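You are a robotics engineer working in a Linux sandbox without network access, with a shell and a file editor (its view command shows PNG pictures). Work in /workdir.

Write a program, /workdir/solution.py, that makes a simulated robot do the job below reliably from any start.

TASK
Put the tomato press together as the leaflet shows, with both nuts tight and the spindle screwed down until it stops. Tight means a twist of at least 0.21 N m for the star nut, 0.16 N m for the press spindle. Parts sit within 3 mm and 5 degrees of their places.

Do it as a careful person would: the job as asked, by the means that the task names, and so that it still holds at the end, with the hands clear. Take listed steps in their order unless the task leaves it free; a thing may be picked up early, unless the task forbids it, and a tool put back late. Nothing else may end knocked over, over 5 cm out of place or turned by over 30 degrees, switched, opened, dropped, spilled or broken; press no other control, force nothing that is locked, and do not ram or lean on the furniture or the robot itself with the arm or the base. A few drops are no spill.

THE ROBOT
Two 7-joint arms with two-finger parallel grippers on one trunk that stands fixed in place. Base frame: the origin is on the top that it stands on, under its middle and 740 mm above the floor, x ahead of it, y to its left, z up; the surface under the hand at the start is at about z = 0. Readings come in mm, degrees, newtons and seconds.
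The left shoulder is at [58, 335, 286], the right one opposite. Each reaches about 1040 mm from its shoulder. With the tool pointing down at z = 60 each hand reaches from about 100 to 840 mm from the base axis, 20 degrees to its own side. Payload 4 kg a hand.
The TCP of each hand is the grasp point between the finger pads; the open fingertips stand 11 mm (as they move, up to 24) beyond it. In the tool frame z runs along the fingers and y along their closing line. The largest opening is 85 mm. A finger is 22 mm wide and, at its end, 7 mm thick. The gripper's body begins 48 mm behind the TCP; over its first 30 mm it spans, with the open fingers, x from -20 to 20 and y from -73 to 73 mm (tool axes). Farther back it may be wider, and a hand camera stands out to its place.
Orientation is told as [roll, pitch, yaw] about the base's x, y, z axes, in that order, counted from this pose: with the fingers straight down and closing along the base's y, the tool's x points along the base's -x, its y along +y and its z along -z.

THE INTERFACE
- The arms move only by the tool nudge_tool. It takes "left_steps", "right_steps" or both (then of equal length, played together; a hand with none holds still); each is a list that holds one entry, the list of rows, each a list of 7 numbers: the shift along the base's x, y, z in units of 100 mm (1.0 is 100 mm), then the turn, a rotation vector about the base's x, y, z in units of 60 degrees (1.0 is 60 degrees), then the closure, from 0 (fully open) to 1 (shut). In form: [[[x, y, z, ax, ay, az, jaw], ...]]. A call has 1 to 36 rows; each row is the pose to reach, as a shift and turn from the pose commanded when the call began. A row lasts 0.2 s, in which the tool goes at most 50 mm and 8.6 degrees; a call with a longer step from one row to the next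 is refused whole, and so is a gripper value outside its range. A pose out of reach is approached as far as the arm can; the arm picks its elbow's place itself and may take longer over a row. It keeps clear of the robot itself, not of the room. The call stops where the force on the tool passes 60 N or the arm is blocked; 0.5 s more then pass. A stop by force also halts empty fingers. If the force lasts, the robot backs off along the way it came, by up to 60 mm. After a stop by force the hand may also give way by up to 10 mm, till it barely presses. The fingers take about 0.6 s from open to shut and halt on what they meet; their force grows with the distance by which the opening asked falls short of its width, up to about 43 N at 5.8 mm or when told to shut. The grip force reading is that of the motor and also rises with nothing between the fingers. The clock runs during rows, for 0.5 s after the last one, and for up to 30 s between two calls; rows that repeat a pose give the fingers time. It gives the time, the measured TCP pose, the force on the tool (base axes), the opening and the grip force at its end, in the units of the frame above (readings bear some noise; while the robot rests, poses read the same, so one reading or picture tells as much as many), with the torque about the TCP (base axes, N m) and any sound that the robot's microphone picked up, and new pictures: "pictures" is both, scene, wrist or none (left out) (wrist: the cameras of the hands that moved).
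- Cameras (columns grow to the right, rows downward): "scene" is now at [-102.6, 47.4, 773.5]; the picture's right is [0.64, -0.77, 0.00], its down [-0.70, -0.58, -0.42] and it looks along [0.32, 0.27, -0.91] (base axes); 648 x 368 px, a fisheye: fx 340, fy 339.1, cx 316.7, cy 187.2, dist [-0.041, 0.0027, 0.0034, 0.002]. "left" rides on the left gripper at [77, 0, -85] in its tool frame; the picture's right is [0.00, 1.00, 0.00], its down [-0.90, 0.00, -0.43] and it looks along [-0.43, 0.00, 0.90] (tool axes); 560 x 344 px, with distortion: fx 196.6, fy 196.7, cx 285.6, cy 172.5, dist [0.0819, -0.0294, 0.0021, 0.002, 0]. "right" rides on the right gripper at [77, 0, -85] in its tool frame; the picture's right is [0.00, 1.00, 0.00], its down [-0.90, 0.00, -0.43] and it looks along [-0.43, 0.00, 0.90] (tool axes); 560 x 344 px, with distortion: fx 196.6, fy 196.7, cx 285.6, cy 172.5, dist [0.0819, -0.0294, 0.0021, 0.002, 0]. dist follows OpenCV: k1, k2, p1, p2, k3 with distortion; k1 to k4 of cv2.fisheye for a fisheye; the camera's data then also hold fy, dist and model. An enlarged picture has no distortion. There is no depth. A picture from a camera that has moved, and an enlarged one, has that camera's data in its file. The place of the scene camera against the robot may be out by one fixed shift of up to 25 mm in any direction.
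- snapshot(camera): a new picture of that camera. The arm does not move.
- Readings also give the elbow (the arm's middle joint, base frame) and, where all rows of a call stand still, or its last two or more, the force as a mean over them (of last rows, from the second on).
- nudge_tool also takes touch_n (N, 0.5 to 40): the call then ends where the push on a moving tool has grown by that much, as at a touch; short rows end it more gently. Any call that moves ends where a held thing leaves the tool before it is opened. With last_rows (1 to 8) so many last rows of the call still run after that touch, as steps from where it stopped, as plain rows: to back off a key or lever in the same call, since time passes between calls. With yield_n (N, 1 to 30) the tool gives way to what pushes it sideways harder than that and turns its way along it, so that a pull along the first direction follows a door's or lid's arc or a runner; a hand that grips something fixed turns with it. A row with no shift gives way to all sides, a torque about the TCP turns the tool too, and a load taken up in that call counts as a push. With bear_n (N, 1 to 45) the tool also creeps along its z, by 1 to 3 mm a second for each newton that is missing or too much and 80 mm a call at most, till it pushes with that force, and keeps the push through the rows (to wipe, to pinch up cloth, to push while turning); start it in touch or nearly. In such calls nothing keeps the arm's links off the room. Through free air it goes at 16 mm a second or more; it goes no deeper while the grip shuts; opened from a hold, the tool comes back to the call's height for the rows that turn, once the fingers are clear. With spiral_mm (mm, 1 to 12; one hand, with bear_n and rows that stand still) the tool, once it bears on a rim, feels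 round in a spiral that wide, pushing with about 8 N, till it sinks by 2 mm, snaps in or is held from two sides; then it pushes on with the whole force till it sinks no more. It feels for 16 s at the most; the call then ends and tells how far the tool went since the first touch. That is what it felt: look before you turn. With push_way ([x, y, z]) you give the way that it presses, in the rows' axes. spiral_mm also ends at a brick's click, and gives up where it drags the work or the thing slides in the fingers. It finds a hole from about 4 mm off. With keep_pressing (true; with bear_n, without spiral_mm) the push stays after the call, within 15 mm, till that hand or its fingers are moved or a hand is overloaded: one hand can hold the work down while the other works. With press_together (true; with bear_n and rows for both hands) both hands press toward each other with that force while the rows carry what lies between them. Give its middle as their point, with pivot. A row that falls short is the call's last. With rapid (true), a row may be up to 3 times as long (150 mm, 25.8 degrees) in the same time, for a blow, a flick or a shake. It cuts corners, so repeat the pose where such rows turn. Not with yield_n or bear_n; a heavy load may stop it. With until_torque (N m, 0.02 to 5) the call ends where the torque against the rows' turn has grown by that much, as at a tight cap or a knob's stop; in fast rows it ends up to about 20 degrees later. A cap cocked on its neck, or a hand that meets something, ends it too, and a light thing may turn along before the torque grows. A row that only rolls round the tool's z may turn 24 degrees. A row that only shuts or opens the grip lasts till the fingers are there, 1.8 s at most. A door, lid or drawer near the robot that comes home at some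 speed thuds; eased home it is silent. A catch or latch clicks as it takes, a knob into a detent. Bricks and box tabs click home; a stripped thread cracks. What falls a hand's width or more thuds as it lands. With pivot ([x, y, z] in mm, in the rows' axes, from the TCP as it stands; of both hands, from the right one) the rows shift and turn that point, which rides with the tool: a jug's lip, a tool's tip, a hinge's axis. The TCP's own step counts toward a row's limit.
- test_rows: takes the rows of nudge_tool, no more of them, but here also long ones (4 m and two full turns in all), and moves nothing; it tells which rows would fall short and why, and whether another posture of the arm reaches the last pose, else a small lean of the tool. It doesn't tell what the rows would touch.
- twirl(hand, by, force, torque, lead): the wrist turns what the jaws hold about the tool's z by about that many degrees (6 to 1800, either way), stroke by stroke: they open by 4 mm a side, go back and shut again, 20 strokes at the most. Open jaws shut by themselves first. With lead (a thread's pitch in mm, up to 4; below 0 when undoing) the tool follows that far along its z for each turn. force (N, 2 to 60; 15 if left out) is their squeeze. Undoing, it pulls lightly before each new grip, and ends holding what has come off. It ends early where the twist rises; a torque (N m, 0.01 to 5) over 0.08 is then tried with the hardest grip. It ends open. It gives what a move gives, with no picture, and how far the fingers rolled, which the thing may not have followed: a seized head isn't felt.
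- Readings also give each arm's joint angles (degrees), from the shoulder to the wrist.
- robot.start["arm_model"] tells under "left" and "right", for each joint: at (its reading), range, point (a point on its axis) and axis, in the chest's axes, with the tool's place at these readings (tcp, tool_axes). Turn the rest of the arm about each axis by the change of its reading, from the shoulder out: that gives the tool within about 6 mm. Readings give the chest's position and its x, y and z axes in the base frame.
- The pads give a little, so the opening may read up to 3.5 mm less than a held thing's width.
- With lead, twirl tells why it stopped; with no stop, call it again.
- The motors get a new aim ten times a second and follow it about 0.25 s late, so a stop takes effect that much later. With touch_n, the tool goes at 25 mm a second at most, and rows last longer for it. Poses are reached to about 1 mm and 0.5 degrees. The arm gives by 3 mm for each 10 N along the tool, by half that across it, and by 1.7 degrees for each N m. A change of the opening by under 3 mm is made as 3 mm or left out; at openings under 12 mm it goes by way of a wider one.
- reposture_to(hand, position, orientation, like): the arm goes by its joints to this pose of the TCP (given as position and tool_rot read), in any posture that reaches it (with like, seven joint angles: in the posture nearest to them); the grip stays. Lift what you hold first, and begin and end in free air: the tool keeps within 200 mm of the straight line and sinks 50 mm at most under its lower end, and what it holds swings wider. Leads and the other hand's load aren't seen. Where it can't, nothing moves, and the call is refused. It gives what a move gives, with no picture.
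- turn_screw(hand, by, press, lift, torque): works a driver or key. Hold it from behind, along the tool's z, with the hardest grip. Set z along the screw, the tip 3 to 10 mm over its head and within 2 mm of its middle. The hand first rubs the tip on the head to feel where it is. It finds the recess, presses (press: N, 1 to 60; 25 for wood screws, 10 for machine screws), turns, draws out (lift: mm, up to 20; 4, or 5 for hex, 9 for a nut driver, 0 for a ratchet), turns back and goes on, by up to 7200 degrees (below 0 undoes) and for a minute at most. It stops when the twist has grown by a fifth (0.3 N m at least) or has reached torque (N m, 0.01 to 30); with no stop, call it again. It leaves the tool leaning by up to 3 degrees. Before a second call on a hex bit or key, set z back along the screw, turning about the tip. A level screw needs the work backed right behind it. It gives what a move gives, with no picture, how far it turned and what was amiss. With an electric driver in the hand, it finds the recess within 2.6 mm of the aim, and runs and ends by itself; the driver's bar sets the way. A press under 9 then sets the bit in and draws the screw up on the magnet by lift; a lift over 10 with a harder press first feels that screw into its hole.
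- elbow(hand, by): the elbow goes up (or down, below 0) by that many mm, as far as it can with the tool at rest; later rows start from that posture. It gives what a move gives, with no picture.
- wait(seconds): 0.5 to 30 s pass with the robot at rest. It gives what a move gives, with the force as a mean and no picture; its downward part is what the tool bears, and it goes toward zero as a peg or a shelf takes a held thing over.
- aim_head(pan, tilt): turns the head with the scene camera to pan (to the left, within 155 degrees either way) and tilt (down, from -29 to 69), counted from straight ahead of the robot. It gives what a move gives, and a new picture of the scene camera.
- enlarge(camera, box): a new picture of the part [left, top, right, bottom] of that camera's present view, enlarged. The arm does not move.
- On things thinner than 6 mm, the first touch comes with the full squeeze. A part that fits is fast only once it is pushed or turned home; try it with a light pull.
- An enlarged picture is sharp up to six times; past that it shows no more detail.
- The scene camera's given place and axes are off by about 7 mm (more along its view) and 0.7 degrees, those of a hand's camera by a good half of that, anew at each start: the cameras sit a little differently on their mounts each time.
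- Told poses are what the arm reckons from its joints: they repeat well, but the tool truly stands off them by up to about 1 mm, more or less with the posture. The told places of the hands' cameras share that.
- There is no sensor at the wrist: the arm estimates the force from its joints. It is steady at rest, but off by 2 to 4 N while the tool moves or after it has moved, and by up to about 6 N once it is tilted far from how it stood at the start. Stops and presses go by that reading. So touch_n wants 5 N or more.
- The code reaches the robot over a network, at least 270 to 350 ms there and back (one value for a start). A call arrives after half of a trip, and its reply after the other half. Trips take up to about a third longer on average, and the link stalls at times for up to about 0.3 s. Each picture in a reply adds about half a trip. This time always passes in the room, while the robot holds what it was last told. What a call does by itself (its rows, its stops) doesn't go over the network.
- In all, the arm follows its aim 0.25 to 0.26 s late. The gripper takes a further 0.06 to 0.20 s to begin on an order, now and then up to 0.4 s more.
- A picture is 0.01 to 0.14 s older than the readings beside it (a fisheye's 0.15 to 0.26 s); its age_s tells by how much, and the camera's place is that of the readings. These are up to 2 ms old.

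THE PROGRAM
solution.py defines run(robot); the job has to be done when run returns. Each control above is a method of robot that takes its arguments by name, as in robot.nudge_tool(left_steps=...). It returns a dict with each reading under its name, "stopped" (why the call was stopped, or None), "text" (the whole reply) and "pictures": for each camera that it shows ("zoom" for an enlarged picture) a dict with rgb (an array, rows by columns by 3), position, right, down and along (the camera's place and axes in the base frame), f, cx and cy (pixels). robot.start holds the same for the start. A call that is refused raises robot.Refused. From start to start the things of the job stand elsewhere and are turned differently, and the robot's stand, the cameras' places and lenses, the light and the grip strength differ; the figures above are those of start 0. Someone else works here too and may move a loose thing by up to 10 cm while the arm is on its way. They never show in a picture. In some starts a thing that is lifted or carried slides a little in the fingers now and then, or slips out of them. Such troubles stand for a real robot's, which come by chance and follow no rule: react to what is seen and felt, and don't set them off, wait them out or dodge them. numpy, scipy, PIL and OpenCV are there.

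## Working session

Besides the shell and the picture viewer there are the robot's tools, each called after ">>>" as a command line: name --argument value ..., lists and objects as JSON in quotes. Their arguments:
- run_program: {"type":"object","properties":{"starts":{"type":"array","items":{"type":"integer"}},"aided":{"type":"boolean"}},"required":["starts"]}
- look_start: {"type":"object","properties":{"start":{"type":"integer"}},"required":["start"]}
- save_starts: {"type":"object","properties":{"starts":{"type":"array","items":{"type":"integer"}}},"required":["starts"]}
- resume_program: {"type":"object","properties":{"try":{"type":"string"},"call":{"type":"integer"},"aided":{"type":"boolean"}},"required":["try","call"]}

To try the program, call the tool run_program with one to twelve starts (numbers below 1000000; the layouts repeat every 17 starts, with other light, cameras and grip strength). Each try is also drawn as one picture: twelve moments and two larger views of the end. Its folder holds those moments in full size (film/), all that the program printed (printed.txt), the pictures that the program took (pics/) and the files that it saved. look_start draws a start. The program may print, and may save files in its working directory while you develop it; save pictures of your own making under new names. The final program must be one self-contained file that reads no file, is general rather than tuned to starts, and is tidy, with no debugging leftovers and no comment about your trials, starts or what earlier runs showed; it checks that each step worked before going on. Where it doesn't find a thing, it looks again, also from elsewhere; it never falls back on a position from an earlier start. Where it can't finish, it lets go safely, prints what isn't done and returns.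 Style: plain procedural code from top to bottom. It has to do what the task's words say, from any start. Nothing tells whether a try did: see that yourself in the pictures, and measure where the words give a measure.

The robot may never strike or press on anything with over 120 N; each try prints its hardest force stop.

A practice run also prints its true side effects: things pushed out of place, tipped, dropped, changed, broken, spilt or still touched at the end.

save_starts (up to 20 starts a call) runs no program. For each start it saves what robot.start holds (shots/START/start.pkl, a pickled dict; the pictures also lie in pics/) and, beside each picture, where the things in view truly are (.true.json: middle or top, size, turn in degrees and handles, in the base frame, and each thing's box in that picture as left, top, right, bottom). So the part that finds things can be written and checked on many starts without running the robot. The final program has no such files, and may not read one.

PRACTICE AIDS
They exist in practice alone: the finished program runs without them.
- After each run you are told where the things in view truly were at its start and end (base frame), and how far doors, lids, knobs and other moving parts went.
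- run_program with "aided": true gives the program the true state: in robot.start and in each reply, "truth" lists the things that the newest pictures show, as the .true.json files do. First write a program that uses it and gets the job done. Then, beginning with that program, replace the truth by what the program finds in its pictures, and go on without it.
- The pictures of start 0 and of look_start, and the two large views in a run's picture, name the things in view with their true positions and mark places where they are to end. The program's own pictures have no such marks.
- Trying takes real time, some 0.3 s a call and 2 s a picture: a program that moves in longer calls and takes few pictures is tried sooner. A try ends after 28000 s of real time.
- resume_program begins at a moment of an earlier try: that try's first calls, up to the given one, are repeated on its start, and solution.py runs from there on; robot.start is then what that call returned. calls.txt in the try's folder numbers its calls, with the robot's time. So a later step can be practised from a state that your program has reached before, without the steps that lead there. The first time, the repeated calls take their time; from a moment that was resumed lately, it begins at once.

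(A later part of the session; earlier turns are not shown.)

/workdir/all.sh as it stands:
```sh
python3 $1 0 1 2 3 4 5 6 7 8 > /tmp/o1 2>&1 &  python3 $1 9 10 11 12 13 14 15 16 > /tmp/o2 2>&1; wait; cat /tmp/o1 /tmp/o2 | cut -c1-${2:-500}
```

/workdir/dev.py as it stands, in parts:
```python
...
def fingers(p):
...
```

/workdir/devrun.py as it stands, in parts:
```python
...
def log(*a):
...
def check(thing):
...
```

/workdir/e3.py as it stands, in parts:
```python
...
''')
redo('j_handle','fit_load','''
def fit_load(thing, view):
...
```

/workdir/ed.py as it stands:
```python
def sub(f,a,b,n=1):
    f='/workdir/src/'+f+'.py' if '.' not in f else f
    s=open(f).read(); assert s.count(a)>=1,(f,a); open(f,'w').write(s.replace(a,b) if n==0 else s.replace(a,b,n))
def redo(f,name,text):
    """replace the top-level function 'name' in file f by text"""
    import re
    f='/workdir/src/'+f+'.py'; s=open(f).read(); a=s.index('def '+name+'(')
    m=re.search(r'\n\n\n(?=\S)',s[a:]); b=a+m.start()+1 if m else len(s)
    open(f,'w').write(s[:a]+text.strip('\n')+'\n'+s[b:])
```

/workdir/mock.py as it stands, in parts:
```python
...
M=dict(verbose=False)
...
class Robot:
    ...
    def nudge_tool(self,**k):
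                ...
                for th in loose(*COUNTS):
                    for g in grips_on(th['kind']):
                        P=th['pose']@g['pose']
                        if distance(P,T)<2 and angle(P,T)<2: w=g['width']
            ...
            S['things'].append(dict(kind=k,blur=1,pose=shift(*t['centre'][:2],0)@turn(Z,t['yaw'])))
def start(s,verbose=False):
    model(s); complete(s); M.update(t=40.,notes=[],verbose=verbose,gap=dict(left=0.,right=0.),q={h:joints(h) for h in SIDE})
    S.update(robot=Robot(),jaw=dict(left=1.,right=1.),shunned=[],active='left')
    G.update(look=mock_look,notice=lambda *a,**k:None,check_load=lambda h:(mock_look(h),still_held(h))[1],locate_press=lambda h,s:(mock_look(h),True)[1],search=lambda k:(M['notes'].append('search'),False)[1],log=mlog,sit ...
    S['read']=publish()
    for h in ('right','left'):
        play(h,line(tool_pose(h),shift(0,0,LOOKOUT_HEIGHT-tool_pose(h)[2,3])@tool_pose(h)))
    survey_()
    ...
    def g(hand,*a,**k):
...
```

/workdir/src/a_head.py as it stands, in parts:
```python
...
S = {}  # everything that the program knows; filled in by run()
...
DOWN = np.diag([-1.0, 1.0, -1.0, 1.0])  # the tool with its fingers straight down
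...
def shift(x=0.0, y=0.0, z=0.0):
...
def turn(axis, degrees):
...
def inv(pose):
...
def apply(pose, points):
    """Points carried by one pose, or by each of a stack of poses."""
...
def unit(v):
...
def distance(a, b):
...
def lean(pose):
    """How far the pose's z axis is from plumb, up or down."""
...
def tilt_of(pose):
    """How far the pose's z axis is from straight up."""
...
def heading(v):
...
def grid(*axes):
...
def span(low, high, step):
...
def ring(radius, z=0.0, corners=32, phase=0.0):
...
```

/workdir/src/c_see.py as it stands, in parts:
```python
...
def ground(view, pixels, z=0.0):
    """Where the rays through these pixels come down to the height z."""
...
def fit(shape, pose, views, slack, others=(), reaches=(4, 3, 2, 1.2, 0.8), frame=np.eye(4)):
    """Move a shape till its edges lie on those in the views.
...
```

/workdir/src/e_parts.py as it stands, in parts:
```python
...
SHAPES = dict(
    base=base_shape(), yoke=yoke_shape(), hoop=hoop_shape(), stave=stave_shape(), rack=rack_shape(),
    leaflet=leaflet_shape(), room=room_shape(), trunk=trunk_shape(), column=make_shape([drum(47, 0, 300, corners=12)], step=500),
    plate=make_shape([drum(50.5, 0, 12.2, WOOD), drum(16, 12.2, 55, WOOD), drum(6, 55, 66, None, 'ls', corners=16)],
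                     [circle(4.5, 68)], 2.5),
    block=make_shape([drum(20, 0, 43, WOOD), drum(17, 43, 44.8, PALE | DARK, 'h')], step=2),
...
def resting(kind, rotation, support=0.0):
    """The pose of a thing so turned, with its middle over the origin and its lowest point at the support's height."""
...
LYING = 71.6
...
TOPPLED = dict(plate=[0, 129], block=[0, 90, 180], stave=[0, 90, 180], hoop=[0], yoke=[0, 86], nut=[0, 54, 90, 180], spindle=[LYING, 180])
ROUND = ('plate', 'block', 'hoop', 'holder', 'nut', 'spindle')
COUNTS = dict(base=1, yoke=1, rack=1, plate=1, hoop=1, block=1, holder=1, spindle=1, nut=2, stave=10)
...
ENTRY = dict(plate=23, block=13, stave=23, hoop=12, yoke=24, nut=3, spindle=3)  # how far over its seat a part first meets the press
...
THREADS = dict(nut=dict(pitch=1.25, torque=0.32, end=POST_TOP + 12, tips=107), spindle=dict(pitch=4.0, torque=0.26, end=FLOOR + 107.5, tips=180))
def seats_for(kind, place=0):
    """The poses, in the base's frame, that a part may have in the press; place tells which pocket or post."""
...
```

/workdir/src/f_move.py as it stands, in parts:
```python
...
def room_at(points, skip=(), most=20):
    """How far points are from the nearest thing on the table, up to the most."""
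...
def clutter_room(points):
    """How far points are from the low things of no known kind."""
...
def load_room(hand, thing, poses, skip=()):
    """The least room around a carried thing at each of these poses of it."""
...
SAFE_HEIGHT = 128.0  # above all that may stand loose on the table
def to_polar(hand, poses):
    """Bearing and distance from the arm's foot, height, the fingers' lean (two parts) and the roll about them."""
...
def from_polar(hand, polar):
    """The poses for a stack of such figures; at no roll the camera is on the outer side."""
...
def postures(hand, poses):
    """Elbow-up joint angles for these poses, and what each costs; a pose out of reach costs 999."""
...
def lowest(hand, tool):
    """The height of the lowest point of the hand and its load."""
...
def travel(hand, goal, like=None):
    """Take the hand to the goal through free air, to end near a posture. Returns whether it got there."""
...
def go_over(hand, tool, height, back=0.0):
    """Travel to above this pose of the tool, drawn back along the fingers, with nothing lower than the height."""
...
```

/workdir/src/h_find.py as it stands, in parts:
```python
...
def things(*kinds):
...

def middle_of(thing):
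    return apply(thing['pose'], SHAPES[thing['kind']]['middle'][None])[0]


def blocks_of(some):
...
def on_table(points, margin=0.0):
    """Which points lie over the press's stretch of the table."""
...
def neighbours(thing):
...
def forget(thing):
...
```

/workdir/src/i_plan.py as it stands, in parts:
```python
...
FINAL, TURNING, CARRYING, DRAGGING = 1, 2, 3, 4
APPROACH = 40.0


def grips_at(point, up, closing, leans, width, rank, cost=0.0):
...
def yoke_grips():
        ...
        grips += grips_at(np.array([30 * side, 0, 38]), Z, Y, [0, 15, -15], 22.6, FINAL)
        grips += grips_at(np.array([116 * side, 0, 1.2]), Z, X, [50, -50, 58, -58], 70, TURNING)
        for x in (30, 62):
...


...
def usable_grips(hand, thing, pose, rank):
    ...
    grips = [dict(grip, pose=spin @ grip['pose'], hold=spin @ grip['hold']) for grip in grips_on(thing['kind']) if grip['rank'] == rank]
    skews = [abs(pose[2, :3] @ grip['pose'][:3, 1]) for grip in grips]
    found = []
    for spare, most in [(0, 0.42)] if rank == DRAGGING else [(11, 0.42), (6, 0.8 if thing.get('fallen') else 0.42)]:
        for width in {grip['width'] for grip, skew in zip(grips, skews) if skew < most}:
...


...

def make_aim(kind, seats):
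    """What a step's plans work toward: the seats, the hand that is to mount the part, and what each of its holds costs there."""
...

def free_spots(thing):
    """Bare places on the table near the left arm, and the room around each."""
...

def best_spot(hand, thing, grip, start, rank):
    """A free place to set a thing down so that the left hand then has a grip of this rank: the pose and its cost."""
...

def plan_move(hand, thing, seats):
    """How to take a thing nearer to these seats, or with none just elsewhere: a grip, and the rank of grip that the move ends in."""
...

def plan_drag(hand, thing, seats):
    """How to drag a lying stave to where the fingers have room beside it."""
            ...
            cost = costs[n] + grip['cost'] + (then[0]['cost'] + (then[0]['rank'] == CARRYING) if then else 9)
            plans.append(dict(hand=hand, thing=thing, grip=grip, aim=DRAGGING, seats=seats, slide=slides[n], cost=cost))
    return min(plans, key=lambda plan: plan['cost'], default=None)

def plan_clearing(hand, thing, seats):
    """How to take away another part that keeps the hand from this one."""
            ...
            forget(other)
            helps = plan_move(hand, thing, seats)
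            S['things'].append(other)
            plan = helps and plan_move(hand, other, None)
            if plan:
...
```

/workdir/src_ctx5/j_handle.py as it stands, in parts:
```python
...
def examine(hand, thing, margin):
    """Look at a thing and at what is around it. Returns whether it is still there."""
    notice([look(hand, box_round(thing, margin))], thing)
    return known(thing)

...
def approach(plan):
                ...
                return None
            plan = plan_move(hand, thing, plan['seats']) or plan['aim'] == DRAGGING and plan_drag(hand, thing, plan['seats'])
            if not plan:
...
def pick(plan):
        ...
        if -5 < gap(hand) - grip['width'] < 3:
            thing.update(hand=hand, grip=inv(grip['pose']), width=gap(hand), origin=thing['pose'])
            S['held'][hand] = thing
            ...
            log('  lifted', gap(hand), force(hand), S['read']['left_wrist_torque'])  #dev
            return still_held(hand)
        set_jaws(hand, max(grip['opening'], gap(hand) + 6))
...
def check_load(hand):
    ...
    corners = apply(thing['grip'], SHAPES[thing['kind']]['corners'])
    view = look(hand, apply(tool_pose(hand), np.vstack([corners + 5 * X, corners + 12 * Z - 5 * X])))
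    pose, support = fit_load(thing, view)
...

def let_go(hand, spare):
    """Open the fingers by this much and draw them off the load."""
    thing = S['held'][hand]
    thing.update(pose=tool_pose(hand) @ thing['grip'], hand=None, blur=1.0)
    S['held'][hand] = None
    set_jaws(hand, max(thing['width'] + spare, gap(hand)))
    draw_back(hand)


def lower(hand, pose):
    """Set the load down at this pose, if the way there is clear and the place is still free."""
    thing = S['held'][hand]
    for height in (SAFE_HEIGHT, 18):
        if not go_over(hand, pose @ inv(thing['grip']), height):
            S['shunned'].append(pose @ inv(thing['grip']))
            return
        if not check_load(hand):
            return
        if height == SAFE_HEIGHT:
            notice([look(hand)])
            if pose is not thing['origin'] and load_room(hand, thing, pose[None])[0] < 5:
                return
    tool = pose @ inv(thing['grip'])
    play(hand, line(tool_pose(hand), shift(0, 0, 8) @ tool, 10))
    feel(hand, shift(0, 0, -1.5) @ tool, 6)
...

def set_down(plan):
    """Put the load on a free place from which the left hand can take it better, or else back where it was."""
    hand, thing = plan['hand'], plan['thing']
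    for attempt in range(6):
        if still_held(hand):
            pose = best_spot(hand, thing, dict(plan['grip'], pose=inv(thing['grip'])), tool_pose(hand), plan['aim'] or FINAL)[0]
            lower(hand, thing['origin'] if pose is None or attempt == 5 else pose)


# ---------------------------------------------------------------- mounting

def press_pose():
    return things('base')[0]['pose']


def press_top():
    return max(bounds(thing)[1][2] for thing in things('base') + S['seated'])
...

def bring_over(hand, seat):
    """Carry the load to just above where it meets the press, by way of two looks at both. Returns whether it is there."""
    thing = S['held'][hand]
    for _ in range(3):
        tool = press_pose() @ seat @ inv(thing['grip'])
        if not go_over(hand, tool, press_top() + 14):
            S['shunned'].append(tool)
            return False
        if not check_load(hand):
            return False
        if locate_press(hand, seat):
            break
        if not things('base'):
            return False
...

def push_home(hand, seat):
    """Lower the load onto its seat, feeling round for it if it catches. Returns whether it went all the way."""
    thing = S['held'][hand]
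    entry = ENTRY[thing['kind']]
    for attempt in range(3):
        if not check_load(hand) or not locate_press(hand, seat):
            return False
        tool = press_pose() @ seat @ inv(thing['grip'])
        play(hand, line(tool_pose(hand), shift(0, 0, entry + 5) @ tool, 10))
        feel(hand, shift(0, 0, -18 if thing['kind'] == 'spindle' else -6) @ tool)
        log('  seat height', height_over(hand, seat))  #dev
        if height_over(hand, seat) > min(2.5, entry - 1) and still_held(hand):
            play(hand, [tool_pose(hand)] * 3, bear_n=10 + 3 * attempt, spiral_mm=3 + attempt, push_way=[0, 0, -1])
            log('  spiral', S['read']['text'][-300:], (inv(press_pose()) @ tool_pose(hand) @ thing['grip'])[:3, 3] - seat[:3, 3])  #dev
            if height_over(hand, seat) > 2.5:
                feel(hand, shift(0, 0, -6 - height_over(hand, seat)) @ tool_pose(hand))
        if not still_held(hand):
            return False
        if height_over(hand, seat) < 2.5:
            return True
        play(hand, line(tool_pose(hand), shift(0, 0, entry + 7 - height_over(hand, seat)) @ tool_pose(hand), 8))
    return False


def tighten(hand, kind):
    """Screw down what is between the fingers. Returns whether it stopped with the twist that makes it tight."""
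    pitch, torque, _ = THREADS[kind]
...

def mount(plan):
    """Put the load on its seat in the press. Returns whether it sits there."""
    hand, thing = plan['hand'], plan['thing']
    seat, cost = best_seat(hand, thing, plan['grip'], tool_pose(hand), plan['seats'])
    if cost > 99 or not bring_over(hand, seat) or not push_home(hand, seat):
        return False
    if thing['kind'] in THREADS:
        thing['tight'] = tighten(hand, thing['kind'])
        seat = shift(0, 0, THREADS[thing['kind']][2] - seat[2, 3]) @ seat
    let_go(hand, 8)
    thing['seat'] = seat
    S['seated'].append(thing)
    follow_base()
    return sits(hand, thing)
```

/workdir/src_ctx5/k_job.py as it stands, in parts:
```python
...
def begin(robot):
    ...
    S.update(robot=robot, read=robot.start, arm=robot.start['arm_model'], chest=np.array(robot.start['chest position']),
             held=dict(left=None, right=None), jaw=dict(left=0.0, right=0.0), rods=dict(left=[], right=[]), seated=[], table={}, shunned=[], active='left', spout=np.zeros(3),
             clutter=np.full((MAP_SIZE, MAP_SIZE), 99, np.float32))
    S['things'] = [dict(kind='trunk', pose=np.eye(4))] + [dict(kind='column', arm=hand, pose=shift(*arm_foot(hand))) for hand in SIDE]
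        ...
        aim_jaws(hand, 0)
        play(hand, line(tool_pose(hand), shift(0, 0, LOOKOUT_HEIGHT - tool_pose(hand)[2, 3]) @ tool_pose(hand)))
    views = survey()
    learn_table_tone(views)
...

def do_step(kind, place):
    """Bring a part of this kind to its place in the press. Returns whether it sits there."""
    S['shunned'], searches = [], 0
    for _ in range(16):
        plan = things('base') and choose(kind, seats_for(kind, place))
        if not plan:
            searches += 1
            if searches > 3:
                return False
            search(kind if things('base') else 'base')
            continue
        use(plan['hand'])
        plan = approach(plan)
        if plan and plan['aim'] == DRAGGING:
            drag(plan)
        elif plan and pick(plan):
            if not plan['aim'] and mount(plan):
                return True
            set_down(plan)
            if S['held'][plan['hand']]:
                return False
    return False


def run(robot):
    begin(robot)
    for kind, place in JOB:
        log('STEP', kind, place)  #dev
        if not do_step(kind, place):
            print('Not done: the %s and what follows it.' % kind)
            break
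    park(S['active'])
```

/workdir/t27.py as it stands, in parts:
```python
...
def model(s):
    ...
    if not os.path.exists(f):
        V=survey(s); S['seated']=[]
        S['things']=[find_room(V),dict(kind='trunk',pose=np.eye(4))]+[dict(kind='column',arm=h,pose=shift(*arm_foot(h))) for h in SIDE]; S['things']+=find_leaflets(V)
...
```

```bash
cd /workdir && cat > e6.py <<'E'
from ed import *
sub('i_plan', "grips_at(np.array([116 * side, 0, 1.2]), Z, X, [50, -50, 58, -58], 70, TURNING)", "grips_at(np.array([115 * side, 0, 1.2]), Z, X, [56, -56, 63, -63], 70, TURNING)")
sub('i_plan', "APPROACH = 40.0\n", "APPROACH = 40.0\nTWIRL_ROLL = 85.0\n")
redo('i_plan', 'make_aim', '''
def make_task(kind, seats):
    """What a step's plans work toward: the seats, the hand that is to mount the part, and what each of its holds costs there."""
    holds = {hold_key(grip): grip for grip in grips_on(kind) if grip['rank'] == FINAL}
    tasks = []
    for hand, extra in (('left', 0), ('right', 4)):
        costs = {key: seat_costs(hand, kind, grip['hold'], grip['width'], seats, loose(kind)).min() for key, grip in holds.items()}
        tasks.append(dict(seats=seats, fitter=hand, costs=costs, cost=extra + min(costs[key] + holds[key]['cost'] for key in holds)))
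        if tasks[0]['cost'] < 4:
            break
    return min(tasks, key=lambda task: task['cost'])
''')
redo('i_plan', 'free_spots', '''
def free_spots(hand, thing):
    """Bare places on the table near this arm and well away from the trunk, and the room around each."""
    spots = np.r_[arm_foot(hand), 0] + np.vstack([ring(r, 0, int(r / 5.5)) for r in span(230, 680, 35)])
    spots = spots[on_table(spots, 70) & (np.linalg.norm(spots, axis=1) > 280) & (SIDE[hand] * spots[:, 1] > -130)]
    room = np.min([room_at(spots + z * Z, [thing], 110) for z in (4, 45, 100)], 0)
    return spots, np.minimum(room, clutter_room(spots))


def next_cost(thing, pose, rank, task):
    """What it would cost the mounting hand to go on from this pose of a thing with a grip of this rank."""
    grips = usable_grips(task['fitter'], dict(thing, fallen=False) if thing.get('hand') else thing, pose, rank)
    return min((grip['cost'] + (task['costs'][hold_key(grip)] if rank == FINAL and task['costs'] else 0) for grip in grips), default=999)
''')
sub('i_plan', "usable_grips(task['fitter'], dict(thing, fallen=False) if thing.get('hand') else thing, pose, rank)", "usable_grips(task['fitter'], thing, pose, rank)")
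redo('i_plan', 'best_spot', '''
def best_spot(hand, thing, grip, start, rank, task):
    """A free place to set a thing down so that the mounting hand then has a grip of this rank: the pose and its cost."""
    kind, radius, hold = thing['kind'], SHAPES[thing['kind']]['radius'], grip['hold']
    side = dict(spindle=LYING, yoke=86, plate=129).get(kind, 90)
    tilts = [side, -side] if rank == TURNING or kind == 'spindle' else [0, 180] if kind == 'stave' else [0]
    axis = unit(hold[:3, 1] * [1, 1, 0]) if kind in ROUND else np.eye(3)[np.abs(hold[:3, 1]).argmax()]
    rests = np.array([resting(kind, turn(Z, yaw) @ turn(axis, tilt)) for yaw, tilt in grid(span(0, 340, 20), tilts)])
    rests = rests[((rests @ hold)[:, 2, 2] < -0.25)]
    spots, room = free_spots(task['fitter'], thing)
    spots, room = spots[room > min(radius, 45)], room[room > min(radius, 45)]
    if not len(rests) or not len(spots):
        return None, 999
    poses = np.tile(rests, (len(spots), 1, 1))
    poses[:, :3, 3] += np.repeat(spots, len(rests), 0)
    costs = roll_costs(hand, start, poses @ hold) + distance(poses, press_pose()) / 700 + np.repeat(1 - room / 110, len(rests)) * 2
    # an arm has the most freedom at middling distances, with its fingers leaning outward farther out and inward nearer
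    polar = to_polar(hand, poses @ hold)
    costs += (polar[:, 5] / 170) ** 4 + ((polar[:, 1] - 450 + 4 * polar[:, 4]) / 250) ** 2
    costs += ((np.linalg.norm(poses[:, :2, 3] - arm_foot(task['fitter']), axis=1) - 430) / 250) ** 2
    order, found = costs.argsort()[:1500], []
    for batch in np.array_split(order, max(1, len(order) // 100)):
        corners = apply(poses[batch], SHAPES[kind]['corners'])
        batch = batch[on_table(corners, 25).all(1) & (clutter_room(corners).min(1) > 12) & (load_room(hand, thing, poses[batch]) > 12)]
        total = costs[batch] + hand_costs(hand, poses[batch] @ hold, grip['opening'], [thing])
        found += [(total[n] + next_cost(thing, poses[batch[n]], rank, task), batch[n]) for n in total.argsort()[:4] if total[n] < 99]
        if sum(cost < 99 for cost, _ in found) > 2:
            break
    cost, best = min(found, default=(999, 0))
    return (poses[best] if cost < 99 else None), cost


def right_way_up(thing):
    """Whether a part lies so that one grip may take it and mount it."""
    if thing['kind'] == 'stave':
        return lean(thing['pose']) < 45
    return tilt_of(thing['pose']) < (110 if thing['kind'] == 'spindle' else 30)
''')
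redo('i_plan', 'plan_move', '''
def plan_move(hand, thing, task):
    """How to take a thing a step toward the task's seats, or with none just elsewhere.

    The plan has a grip and an aim: the rank of grip that the thing is set down for, or None if it is mounted.
    """
    aims = [(FINAL, TURNING), (TURNING, TURNING), (TURNING, CARRYING), (FINAL, CARRYING)]
    if right_way_up(thing):
        aims = [(None, FINAL)] * (hand == task['fitter'] and bool(task['costs'])) + [(FINAL, FINAL), (FINAL, CARRYING), (FINAL, TURNING)]
    for aim, rank in aims:
        plans = []
        grips = [grip for grip in usable_grips(hand, thing, thing['pose'], rank) if aim or task['costs'][hold_key(grip)] < 99]
        for grip in grips[:12 if aim else None]:
            if plans and (len(plans) >= (1 if aim else 4) or grip['cost'] > plans[0]['cost']):
                break
            shifts, tool = way_out(hand, thing, grip), thing['pose'] @ grip['pose']
            if shifts is not None:
                cost = (best_spot(hand, thing, grip, tool, aim, task) if aim else best_seat(hand, thing, grip, tool, task['seats']))[1]
                cost += grip['cost'] + roll_costs(hand, tool_pose(hand), tool[None])[0] + 0.5 * len(shifts)
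                plans += [dict(hand=hand, thing=thing, grip=grip, aim=aim, task=task, cost=cost)] * int(cost < 99)
        if plans:
            return min(plans, key=lambda plan: plan['cost'])
    return None
''')
sub('i_plan', "def plan_drag(hand, thing, seats):", "def plan_drag(hand, thing, task):")
sub('i_plan', "aim=DRAGGING, seats=seats,", "aim=DRAGGING, task=task,")
sub('i_plan', "def plan_clearing(hand, thing, seats):", "def plan_clearing(hand, thing, task):")
sub('i_plan', "helps = plan_move(hand, thing, seats)", "helps = plan_move(hand, thing, task)")
sub('i_plan', "plan_move(hand, other, None)", "plan_move(hand, other, dict(task, fitter='left', costs=None))")
sub('i_plan', """    skews = [abs(pose[2, :3] @ grip['pose'][:3, 1]) for grip in grips]
    found = []
    for spare, most in [(0, 0.42)] if rank == DRAGGING else [(11, 0.42), (6, 0.8 if thing.get('fallen') else 0.42)]:""",
"""    skews = [abs(pose[2, :3] @ grip['pose'][:3, 1]) for grip in grips]
    found = []
    for spare, most in [(0, 0.42)] if rank == DRAGGING else [(11, 0.42), (6, 0.8 if pose is thing['pose'] and thing.get('fallen') else 0.42)]:""")

# ---- handling
sub('j_handle', """def press_pose():
    return things('base')[0]['pose']


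""", "")
sub('h_find', "def middle_of(thing):", """def press_pose():
    return things('base')[0]['pose']


def middle_of(thing):""")
sub('j_handle', "    notice([look(hand, box_round(thing, margin))], thing)\n", "    notice([look(hand, box_round(thing, margin))], thing, thing['kind'] if thing.get('fallen') else None)\n")
sub('j_handle', "plan = plan_move(hand, thing, plan['seats']) or plan['aim'] == DRAGGING and plan_drag(hand, thing, plan['seats'])",
    "plan = plan_move(hand, thing, plan['task']) or plan['aim'] == DRAGGING and plan_drag(hand, thing, plan['task'])")
sub('j_handle', "grip=inv(grip['pose']), width=gap(hand), origin=thing['pose'])", "grip=inv(grip['hold']), width=gap(hand), origin=thing['pose'], fallen=False)")
redo('j_handle', 'still_held', '''
def lose(hand, thing):
    """Note that a part has fallen near the hand and has to be found anew."""
    log('  lost', thing['kind'], gap(hand))  #dev
    forget(thing)
    S['dropped'].append((hand, thing['kind'], tool_pose(hand)[:3, 3]))


def still_held(hand):
    """Whether the load is still between the fingers."""
    if S['held'][hand] and gap(hand) < 2.5:
        lose(hand, S['held'][hand])
        S['held'][hand] = None
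    return S['held'][hand] is not None
''')
sub('j_handle', "np.vstack([corners + 5 * X, corners + 12 * Z - 5 * X])", "np.vstack([corners + [x, 0, z] for x, z in grid([-13, 13], [-10, 18])])")
redo('j_handle', 'let_go', '''
def let_go(hand, spare):
    """Open the fingers by this much and draw them off the load."""
    thing = S['held'][hand]
    thing.update(pose=tool_pose(hand) @ thing['grip'], hand=None, blur=1.0)
    S['held'][hand] = None
    set_jaws(hand, max(thing['width'] + spare, gap(hand)))
    draw_back(hand)


def carry_over(hand, pose, height):
    """Carry the load to above this pose of it and see how it sits in the hand. Returns whether it got there."""
    tool = pose @ inv(S['held'][hand]['grip'])
    if go_over(hand, tool, height):
        return check_load(hand)
    if still_held(hand):
        S['shunned'].append(tool)
    return False
''')
redo('j_handle', 'lower', '''
def lower(hand, pose):
    """Set the load down at this pose, if the way there is clear and the place is still free."""
    thing = S['held'][hand]
    if not carry_over(hand, pose, SAFE_HEIGHT):
        return
    notice([look(hand)])
    if (pose is thing['origin'] or load_room(hand, thing, pose[None])[0] > 5) and carry_over(hand, pose, 18):
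        tool = pose @ inv(thing['grip'])
        play(hand, line(tool_pose(hand), shift(0, 0, 8) @ tool, 10), touch_n=12)
        feel(hand, shift(0, 0, -1.5) @ tool, 6)
        if still_held(hand):
            let_go(hand, 12)
            thing.update(pose=pose, fallen=not right_way_up(dict(thing, pose=pose)) and thing['kind'] != 'stave')
''')
redo('j_handle', 'set_down', '''
def set_down(plan):
    """Put the load on a free place from which it can be taken better; or else back where it was, or else straight down."""
    hand, thing = plan['hand'], plan['thing']
    for attempt in range(6):
        if still_held(hand):
            grip = dict(plan['grip'], hold=inv(thing['grip']))
            task = plan['task'] if plan['aim'] and attempt < 3 else dict(plan['task'], costs=None)
            pose = best_spot(hand, thing, grip, tool_pose(hand), plan['aim'] or FINAL, task)[0] if things('base') else None
            lower(hand, thing['origin'] if pose is None or attempt == 5 else pose)
    if still_held(hand):
        feel(hand, shift(0, 0, -lowest(hand, tool_pose(hand))) @ tool_pose(hand))
        let_go(hand, 12)
        lose(hand, thing)
''')
redo('j_handle', 'bring_over', '''
def bring_over(hand, seat):
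    """Carry the load to just above where it meets the press, by way of a look at both. Returns whether it is there."""
    thing = S['held'][hand]
    for _ in range(3):
        if not things('base') or not carry_over(hand, press_pose() @ seat, press_top() + 14):
            return False
        if locate_press(hand, seat):
            tool = press_pose() @ seat @ inv(thing['grip'])
            play(hand, line(tool_pose(hand), shift(0, 0, tool_pose(hand)[2, 3] - tool[2, 3]) @ tool, 10))
            return feel(hand, shift(0, 0, ENTRY[thing['kind']] + 7) @ tool) < 3
    return False
''')
redo('j_handle', 'push_home', '''
def push_home(hand, seat):
    """Lower the load onto its seat; if it catches, feel round for it or try a little aside. Returns whether it went in."""
    thing = S['held'][hand]
    kind, entry = thing['kind'], ENTRY[thing['kind']]
    caught = max(2.5, 0.4 * entry)
    for aside in np.vstack([np.zeros(3), ring(2, 0, 4)[[1, 3, 0, 2]]]):
        if not check_load(hand) or not locate_press(hand, seat):
            return False
        tool = press_pose() @ seat @ shift(*aside) @ inv(thing['grip'])
        play(hand, line(tool_pose(hand), shift(0, 0, entry + 5) @ tool, 10))
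        feel(hand, shift(0, 0, -18 if kind == 'spindle' else -6) @ tool)
        log('  seat height', height_over(hand, seat))  #dev
        # feeling round would swing a stave between the pads
        if still_held(hand) and height_over(hand, seat) > caught and kind != 'stave':
            play(hand, [tool_pose(hand)] * 3, bear_n=10, spiral_mm=4, push_way=[0, 0, -1])
            log('  spiral', S['read']['stopped'], (inv(press_pose()) @ tool_pose(hand) @ thing['grip'])[:3, 3] - seat[:3, 3])  #dev
        if still_held(hand) and height_over(hand, seat) > 2.5:
            feel(hand, shift(0, 0, -7 - height_over(hand, seat)) @ tool_pose(hand), 12)
        if not still_held(hand):
            return False
        if height_over(hand, seat) < caught:
            return True
        play(hand, line(tool_pose(hand), shift(0, 0, entry + 7 - height_over(hand, seat)) @ tool_pose(hand), 8))
    return False
''')
redo('j_handle', 'tighten', '''
def tighten(hand, thing, seat):
    """Screw down what is between the fingers. Returns whether it stopped, twice running, at the twist that makes it tight."""
    thread, stops = THREADS[thing['kind']], 0
    for n in range(9):
        stopped = command('twirl', hand=hand, by=720 if n else 360, force=20, torque=thread['torque'], lead=thread['pitch']) or ''
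        log('  twirl', S['read']['text'][S['read']['text'].find('fingers rolled'):], (inv(press_pose()) @ tool_pose(hand))[:3, 3] - seat[:3, 3] * [1, 1, 0], joints(hand), check(dict(thing, pose=press_pose() @ seat)))  #dev
        stops = stops + 1 if 'torque asked' in stopped else 0
        if stops == 2 or 'nothing' in stopped:
            break
        # the wrist strays over many strokes, so the open fingers go back to the thread's axis
        aim_jaws(hand, max(thing['width'] + 10, gap(hand)))
        play(hand, line(tool_pose(hand), wound_back(hand, thing['kind'], (press_pose() @ seat)[:3, 3])), touch_n=12)
    return stops == 2
''')
redo('j_handle', 'sits', '''
def sits(hand, thing, seat):
    """Whether a new picture bears out that a part is on its seat. If it doesn't, the part counts as fallen."""
    thing['pose'] = press_pose() @ seat
    view = look(hand, box_round(dict(thing, pose=shift(0, 0, 8) @ thing['pose']), 25))
    slack = [0.7, 0.7, 3, 1, 1, 1] if thing['kind'] in THREADS else [3, 3, 3, 2, 2, 2]
    fits = [fit(SHAPES[thing['kind']], shift(0, 0, up) @ thing['pose'], [view], slack, blocks_of(neighbours(thing))) for up in (0, 5, 10, 16, 23)]
    pose, support = max(fits, key=lambda each: each[1] - 0.006 * distance(each[0], thing['pose']))
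    off = middle_of(dict(thing, pose=pose)) - middle_of(thing)
    log('  sits', off, lean(pose), 'support', '%.2f' % support, check(thing))  #dev
    if support < 0.28:
        lose(hand, thing)
    elif support > 0.5 and (np.linalg.norm(off[:2]) > 4 or off[2] > 5.5 or lean(pose) > 5):
        thing.update(pose=pose, fallen=True)
    return known(thing) and not thing['fallen']
''')
redo('j_handle', 'mount', '''
def mount(plan):
    """Put the load on its seat in the press. Returns whether it sits there."""
    hand, thing = plan['hand'], plan['thing']
    kind, tight = thing['kind'], False
    seat, cost = best_seat(hand, thing, plan['grip'], tool_pose(hand), plan['task']['seats'])
    if cost > 99 or not bring_over(hand, seat) or not push_home(hand, seat):
        return False
    if kind in THREADS:
        tight = tighten(hand, thing, seat)
        seat = shift(0, 0, THREADS[kind]['end'] - seat[2, 3]) @ seat
    let_go(hand, 8)
    if not sits(hand, thing, seat):
        return False
    thing.update(seat=seat, tight=tight)
    S['seated'].append(thing)
    follow_base()
    return True
''')
E
python3 e6.py
```

```text
(no output)
```

```bash
cd /workdir && cat > e7.py <<'E'
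from ed import *
redo('j_handle', 'sits', '''
def inspect(hand, thing):
    """Where a new picture shows a part that should be on its seat, and how well it bears that out."""
    view = look(hand, box_round(dict(thing, pose=shift(0, 0, 8) @ thing['pose']), 25))
    slack = [0.7, 0.7, 3, 1, 1, 1] if thing['kind'] in THREADS else [3, 3, 3, 2, 2, 2]
    fits = [fit(SHAPES[thing['kind']], shift(0, 0, up) @ thing['pose'], [view], slack, blocks_of(neighbours(thing))) for up in (0, 5, 10, 16, 23)]
    return max(fits, key=lambda each: each[1] - 0.006 * distance(each[0], thing['pose']))
''')
redo('j_handle', 'mount', '''
def mount(plan):
    """Put the load on its seat in the press. Returns whether it is there."""
    hand, thing = plan['hand'], plan['thing']
    kind, tight = thing['kind'], False
    seat, cost = best_seat(hand, thing, plan['grip'], tool_pose(hand), plan['task']['seats'])
    if cost > 99 or not bring_over(hand, seat) or not push_home(hand, seat):
        return False
    if kind in THREADS:
        tight = tighten(hand, thing, seat)
        seat = shift(0, 0, THREADS[kind]['end'] - seat[2, 3]) @ seat
    let_go(hand, 8)
    thing['pose'] = press_pose() @ seat
    pose, support = inspect(hand, thing)
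    off = middle_of(dict(thing, pose=pose)) - middle_of(thing)
    astray = support > 0.5 and (np.linalg.norm(off[:2]) > 4 or off[2] > 5.5 or lean(pose) > 5)
    log('  sits', off, lean(pose), 'support', '%.2f' % support, 'ASTRAY' * int(astray), check(thing))  #dev
    if tight or support > 0.28 and not astray:
        thing.update(seat=seat, slack=kind in THREADS and (astray or not tight))
        S['seated'].append(thing)
        follow_base()
    elif astray:
        thing.update(pose=pose, fallen=True)
    else:
        lose(hand, thing)
    return 'seat' in thing
''')
sub('k_job', "        play(hand, line(tool_pose(hand), shift(0, 0, LOOKOUT_HEIGHT - tool_pose(hand)[2, 3]) @ tool_pose(hand)))\n",
"""        polar = to_polar(hand, tool_pose(hand))
        play(hand, line(tool_pose(hand), from_polar(hand, [[polar[0], min(polar[1], 400), LOOKOUT_HEIGHT, *polar[3:]]])[0]))
""")
sub('k_job', "rods=dict(left=[], right=[]), seated=[], table={}, shunned=[], active='left', spout=np.zeros(3),\n             clutter=",
    "rods=dict(left=[], right=[]), active='left',\n             seated=[], dropped=[], shunned=[], table={}, spout=np.zeros(3), clutter=")
redo('k_job', 'search', '''
def has_new(kind, before):
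    return any(all(thing is not old for old in before) for thing in loose(kind))


def hunt(hand, kind, place):
    """Look for a part that fell near this place, from several sides."""
    before = loose(kind)
    bearing, reach = to_polar(hand, shift(*place) @ DOWN)[:2]
    aim_jaws(hand, 0)
    for roll, height, margin in ((0, 230, 130), (110, 230, 130), (-110, 230, 200), (0, 330, 330)):
        out = np.clip(reach, 290, 720 - height / 2)
        tool = from_polar(hand, [[bearing, out, height, 0, np.clip((out - reach) / 3, -35, 25), roll]])[0]
        if postures(hand, tool[None])[1][0] < 99 and travel(hand, tool):
            notice([look(hand, place * [1, 1, 0] + grid([-margin, margin], [-margin, margin], [0, 60]))], fallen=kind)
            if has_new(kind, before):
                return


def search(kind, fallen):
    """Look over the table again, in more detail, till another thing of this kind shows; it may have fallen over."""
    before = loose(kind)
    for thing in before:
        thing['blur'] = 9.0
    for hand in SIDE:
        for spot in sorted(LOOKOUTS[hand], key=lambda spot: distance(lookout(hand, *spot), tool_pose(hand))):
            use(hand)
            aim_jaws(hand, 0)
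            if travel(hand, lookout(hand, *spot)):
                whole = look(hand)
                quarters = [look(hand, ground(whole, corner + grid([0, 230], [0, 135]))) for corner in grid([70, 260], [10, 110])]
                notice([whole] + quarters)
                for view in quarters if fallen and not has_new(kind, before) else []:
                    notice([view], fallen=kind)
                if has_new(kind, before):
                    return
''')
redo('k_job', 'choose', '''
def choose(kind, place):
    """The plan for the handiest thing of this kind: first one that has fallen, then one that stands, then the nearest."""
    task = make_task(kind, seats_for(kind, place))
    order = sorted(loose(kind), key=lambda thing: (not thing.get('fallen'), not right_way_up(thing),
                                                   np.linalg.norm(middle_of(thing)[:2] - arm_foot('left')) - 10 * middle_of(thing)[2]))
    log(' task', task['fitter'], task['cost'])  #dev
    for planner in (plan_move, plan_clearing, plan_drag) if task['cost'] < 99 else ():
        for thing, hand in sorted(((thing, hand) for thing in order for hand in SIDE),
                                  key=lambda pair: pair[1] != (task['fitter'] if right_way_up(pair[0]) else 'left')):
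            plan = planner(hand, thing, task)
            if plan:
                return plan
    return None
''')
redo('k_job', 'do_step', '''
def do_step(kind, place):
    """Bring a part of this kind to its place in the press. Returns whether it sits there."""
    S['shunned'], searches = [], 0
    for _ in range(30):
        while S['dropped']:
            hunt(*S['dropped'].pop())
        plan = things('base') and choose(kind, place)
        if not plan:
            searches += 1
            if searches > 3:
                return False
            S['shunned'] = []
            search(*(kind, searches > 1) if things('base') else ('base', False))
            continue
        use(plan['hand'])
        plan = approach(plan)
        if plan and plan['aim'] == DRAGGING:
            drag(plan)
        elif plan and pick(plan):
            if not plan['aim'] and mount(plan):
                return True
            set_down(plan)
    return False
''')
redo('k_job', 'run', '''
def run(robot):
    begin(robot)
    for done, (kind, place) in enumerate(JOB):
        log('STEP', kind, place)  #dev
        if not do_step(kind, place):
            print('Not done, so not in the press:', ', '.join(kind for kind, _ in JOB[done:]))
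            break
    park(S['active'])
    for thing in S['seated']:
        if thing['slack']:
            print('Not done: the %s is on its thread, but not surely tight.' % thing['kind'])
''')
E
python3 e7.py && python3 - <<'E'
import re
s=open('/workdir/mock.py').read()
s=s.replace("search=lambda k:(M['notes'].append('search'),False)[1],log=mlog,sits=lambda *a:True","search=lambda *k:M['notes'].append('search'),log=mlog,inspect=lambda h,t:(t['pose'],1.)")
s=s.replace("shunned=[],active='left')","shunned=[],dropped=[],active='left')")
s=s.replace("""        play(h,line(tool_pose(h),shift(0,0,LOOKOUT_HEIGHT-tool_pose(h)[2,3])@tool_pose(h)))""","""        polar=to_polar(h,tool_pose(h)); play(h,line(tool_pose(h),from_polar(h,[[polar[0],min(polar[1],400),LOOKOUT_HEIGHT,*polar[3:]]])[0]))""")
s=s.replace("""                    for g in grips_on(th['kind']):
                        P=th['pose']@g['pose']""","""                    for g in grips_on(th['kind']) if th['kind'] in TOPPLED and distance(th['pose'],T)<200 else []:
                        P=th['pose']@turn(Z,heading(th['pose'][2,:3])-90 if th['kind'] in ROUND and lean(th['pose'])>10 else 0)@g['pose']""")
open('/workdir/mock.py','w').write(s)
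E
rm -f /tmp/model*.pkl; time sh all.sh t34.py
```

```text
Traceback (most recent call last):
  File "/workdir/t34.py", line 13, in <module>
    for s in [int(a) for a in sys.argv[1:]]: sim(s,len(sys.argv)==2)
                                             ~~~^^^^^^^^^^^^^^^^^^^^
  File "/workdir/t34.py", line 3, in sim
    start(s,verbose); out=[]; t0=time.time()
    ~~~~~^^^^^^^^^^^
  File "/workdir/mock.py", line 54, in start
    model(s); complete(s); M.update(t=40.,notes=[],verbose=verbose,gap=dict(left=0.,right=0.),q={h:joints(h) for h in SIDE})
    ~~~~~^^^
  File "/workdir/t27.py", line 9, in model
    notice(V); map_clutter(V); compare(s); pickle.dump((S['things'],S['clutter']),open(f,'wb'))
    ~~~~~~^^^
  File "/workdir/src/h_find.py", line 374, in notice
    discover('base', views, [unexplained(view) for view in views])
    ~~~~~~~~^^^^^^^^^^^^^^^^^^^^^^^^^^^^^^^^^^^^^^^^^^^^^^^^^^^^^^
  File "/workdir/src/h_find.py", line 256, in discover
    if score > 0.15 and settle(thing, views, step):
                        ~~~~~~^^^^^^^^^^^^^^^^^^^^
  File "/workdir/src/h_find.py", line 200, in settle
    thing['pose'] = spout_first(pose, views) if kind == 'base' and support > 0.35 else pose
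                    ~~~~~~~~~~~^^^^^^^^^^^^^
  File "/workdir/src/h_find.py", line 180, in spout_first
    S['spout'] = S['spout'] - side * pose[:3, 1] * (float(red) - bare) / max(grain(view, spots[0]), 1)
                 ~^^^^^^^^^
KeyError: 'spout'
Traceback (most recent call last):
  File "/workdir/t34.py", line 13, in <module>
    for s in [int(a) for a in sys.argv[1:]]: sim(s,len(sys.argv)==2)
                                             ~~~^^^^^^^^^^^^^^^^^^^^
  File "/workdir/t34.py", line 3, in sim
    start(s,verbose); out=[]; t0=time.time()
    ~~~~~^^^^^^^^^^^
  File "/workdir/mock.py", line 54, in start
    model(s); complete(s); M.update(t=40.,notes=[],verbose=verbose,gap=dict(left=0.,right=0.),q={h:joints(h) for h in SIDE})
    ~~~~~^^^
  File "/workdir/t27.py", line 9, in model
    notice(V); map_clutter(V); compare(s); pickle.dump((S['things'],S['clutter']),open(f,'wb'))
    ~~~~~~^^^
  File "/workdir/src/h_find.py", line 374, in notice
    discover('base', views, [unexplained(view) for view in views])
    ~~~~~~~~^^^^^^^^^^^^^^^^^^^^^^^^^^^^^^^^^^^^^^^^^^^^^^^^^^^^^^
  File "/workdir/src/h_find.py", line 256, in discover
    if score > 0.15 and settle(thing, views, step):
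                        ~~~~~~^^^^^^^^^^^^^^^^^^^^
  File "/workdir/src/h_find.py", line 200, in settle
    thing['pose'] = spout_first(pose, views) if kind == 'base' and support > 0.35 else pose
                    ~~~~~~~~~~~^^^^^^^^^^^^^
  File "/workdir/src/h_find.py", line 180, in spout_first
    S['spout'] = S['spout'] - side * pose[:3, 1] * (float(red) - bare) / max(grain(view, spots[0]), 1)
                 ~^^^^^^^^^
KeyError: 'spout'
real	0m6.230s
user	0m10.791s
sys	0m0.367s
```

```bash
cd /workdir && sed -i "s/V=survey(s); S\['seated'\]=\[\]$/V=survey(s); S['seated']=[]; S['spout']=np.zeros(3)/" t27.py && python3 - <<'E'
s=open('/workdir/mock.py').read()
s=s.replace("def start(s","""        if k=='stave' and len(things(k))<COUNTS[k] and all(np.linalg.norm(middle_of(x)-t['centre'])>15 for x in things(k)) and t['centre'][2]<7:
            S['things'].append(dict(kind=k,blur=1,pose=shift(*t['centre'])@turn(Z,t['yaw'])@turn(X,90)))
def start(s""")
open('/workdir/mock.py','w').write(s)
E
time sh all.sh t34.py
```

```text
0 [-10.38   1.02  -0.  ] [ -94. 1200.] 0.1 2 {'yoke': 0} ['yoke@[197, 1166, 32]:none']
0 cpu 24 t 1285 rep 41 pl57/pL1/pL bl33 st31 st65 st58 st57 st83/sL2/sL1/sL st55 st56 st59 st81/sL2/sL1/sL st111/drag/drag/drag/sL1/sL ho55/hL1/hL yo56/yL1/yL nu119 nu113 sp155
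1 [-2.89  2.92  0.  ] [554. 965.] -45.0 1 {} []
1 cpu 11 t 1254 rep 27 pl48 bl27 st30 st31 st58 st74/sL2/sL1/sL st82/sL2/sL1/sL st83/sL2/sL1/sL st81/sL2/sL1/sL st85/sL2/sL1/sL st83/sL2/sL1/sL st66 ho27 yo26 nu165/nL1/nL1/nL nu106 sp141
2 [-16.98  16.73  -0.  ] [482. 961.] -45.3 1 {} []
2 cpu 10 t 1212 rep 46 pl52 bl29 st33 st95/sL2/sL1/sL st54 st65 st93/sL2/sL1/sL st64 st57 st59 st60/sL1/sL/short4 st57 ho62/hL1/hL yo30 nu110 nu106 sp145
3 [-17.83  18.02   0.  ] [541. 904.] -44.4 1 {} []
3 cpu 14 t 1241 rep 23 pl28 bl25 st33 st68 st54 st79/sL2/sL1/sL st61 st75/sL2/sL1/sL st81/sL2/sL1/sL st58 st118/yL1/sL2/sL1/sL st73/drag/sL1/sL ho28 yo33 nu138/nL1/nL nu109 sp141
4 [-17.39  17.17   0.  ] [410. 890.] -45.1 1 {'stave': 9} ['stave@[419, 399, 30]:[0, 2, -13]', 'stave@[50, 437, 5]:[184, -39, 0]']
4 cpu 84 t 1771 rep 52 pl511/pL1/pL1/pL1/pL1/pL1/pL1/pL1/pL1/pL1/pL1/pL1/pL1/pL1/pL1/pL1/pL1/pL1/pL1/pL1/pL1/pL1/pL1/pL1/pL1/pL1/pL1/pL1/pL1FAIL[[-125, -77, 33]] bl28 st42 st78 st86/sL2/sL1/sL st81/sL2/sL1/sL st64 st67 st57 st83/sL2/sL1/sL st63 st89/sL2/sL1/sL ho72/hL/hL yo27 nu115 nu109 sp159
5 [-13.88  -0.11  -0.  ] [ -86. 1119.] -0.3 2 {} []
5 cpu 10 t 1233 rep 29 pl36 bl29 st67 st59 st63 st52 st64 st90/sL2/sL1/sL st54 st78/sL2/sL1/sL st63 st102/yL1/sL2/sL1/sL ho27 yo27 nu116 nu121 sp143
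6 [0.21 9.12 0.  ] [ -95. 1069.] 0.1 2 {} []
6 cpu 11 t 1117 rep 34 pl28 bl49/bL1/bL st74 st58 st71 st66 st60 st55 st78/sL2/sL1/sL st87/sL2/sL1/sL st56 st76/sL2/sL1/sL ho31 yo27 nu0/search/search/searchFAIL[[131, 265, 11], [234, 118, 11]] nu116 sp144
7 [-16.55  16.64   0.  ] [545. 965.] -44.8 1 {} []
7 cpu 17 t 1322 rep 47 pl48 bl27 st66 st82/sL2/sL1/sL st58 st59 st76/sL2/sL1/sL st66 st63 st125/yL1/sL2/sL1/sL st116/drag/sL2/sL1/sL st72/drag/sL1/sL ho56/hL1/hL yo27 nu120 nu110 sp111
8 [-13.08  -0.12  -0.  ] [ -90. 1073.] 0.0 2 {'stave': 9} ['stave@[310, 771, 5]:[5, -20, 0]', 'stave@[317, 740, 15]:[-2, 11, -10]']
8 cpu 9 t 1121 rep 27 pl28 bl30 st27 st28 st60 st53 st78/sL2/sL1/sL st55 st63 st61 st80/sL2/sL1/sL st67 ho28 yo27 nu141/nL1/nL nu110 sp145
9 [-19.03  -0.16  -0.  ] [ -94. 1166.] -0.0 2 {} ['stave@[111, 873, 5]:[-1, -6, 11]']
9 cpu 9 t 1185 rep 33 pl31 bl24 st31 st59 st63 st61 st89/sL2/sL1/sL st83/sL2/sL1/sL st58 st74/sL2/sL1/sL st60 st62 ho56/hL1/hL yo38 nu110 nu105 sp140
10 [-11.39  -2.39   0.  ] [ -92. 1173.] 0.1 2 {} []
10 cpu 11 t 1033 rep 21 pl31 bl28 st39 st29 st26 st27 st30 st55 st73/sL2/sL1/sL st58 st57 st74/drag/sL1/sL ho56/hL1/hL yo27 nu110 nu118 sp155
11 [-19.5   -0.03  -0.  ] [ -94. 1069.] -0.0 2 {} []
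11 cpu 11 t 1229 rep 35 pl34 bl28 st57 st56 st83/sL2/sL1/sL st56 st57 st68 st61 st88/sL2/sL1/sL st63 st77/drag/sL1/sL ho59/hL1/hL yo26 nu116 nu119 sp141
12 [-17.6    0.04  -0.  ] [ -95. 1168.] 0.2 2 {'nut': 1} ['stave@[102, 657, 5]:[4, -2, 10]', 'nut@[52, 445, 11]:[71, 134, 0]']
12 cpu 12 t 1245 rep 33 pl29 bl32 st68 st62 st56 st58 st69 st83/sL2/sL1/sL st54 st53 st109/yL1/sL2/sL1/sL st58 ho60/hL1/hL yo27 nu130/nL1/nL nu107 sp150
13 [0.68 9.7  0.  ] [ -91. 1213.] -0.0 2 {} ['stave@[203, 1143, 5]:[-1, -11, 0]']
13 cpu 12 t 1257 rep 30 pl38 bl41 st53 st56 st77/sL2/sL1/sL st75/sL2/sL1/sL st62 st72/sL2/sL1/sL st80/sL2/sL1/sL st55 st60 st73/drag/sL1/sL ho32 yo59/yL1/yL nu123 nu123 sp137
14 [-21.92   0.1    0.  ] [ -89. 1163.] -0.2 2 {'nut': 1} []
14 cpu 12 t 1146 rep 28 pl30 bl28 st61 st61 st58 st76/sL2/sL1/sL st67 st87/sL2/sL1/sL st80/sL2/sL1/sL st80/sL2/sL1/sL st59 st75/drag/sL1/sL ho56/hL1/hL yo27 nu113 nu0/search/search/searchFAIL[] sp147
15 [-15.82  15.69   0.  ] [483. 962.] -45.4 1 {'holder': 0} []
15 cpu 11 t 1213 rep 37 pl49 bl28 st66 st56 st54 st57 st88/sL2/sL1/sL st79/sL2/sL1/sL st75/sL2/sL1/sL st59 st60 st85/drag/sL1/sL ho28 yo27 nu138/nL1/nL nu112 sp111
16 [-3.2   3.21  0.  ] [551. 960.] -45.2 1 {} []
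16 cpu 10 t 1195 rep 26 pl28 bl70/bL1/bL st35 st28 st55 st55 st85/sL2/sL1/sL st66 st79/sL2/sL1/sL st77/sL2/sL1/sL st83/sL2/sL1/sL st59 ho29 yo26 nu111 nu120 sp148
real	4m35.900s
user	7m31.832s
sys	0m1.326s
```

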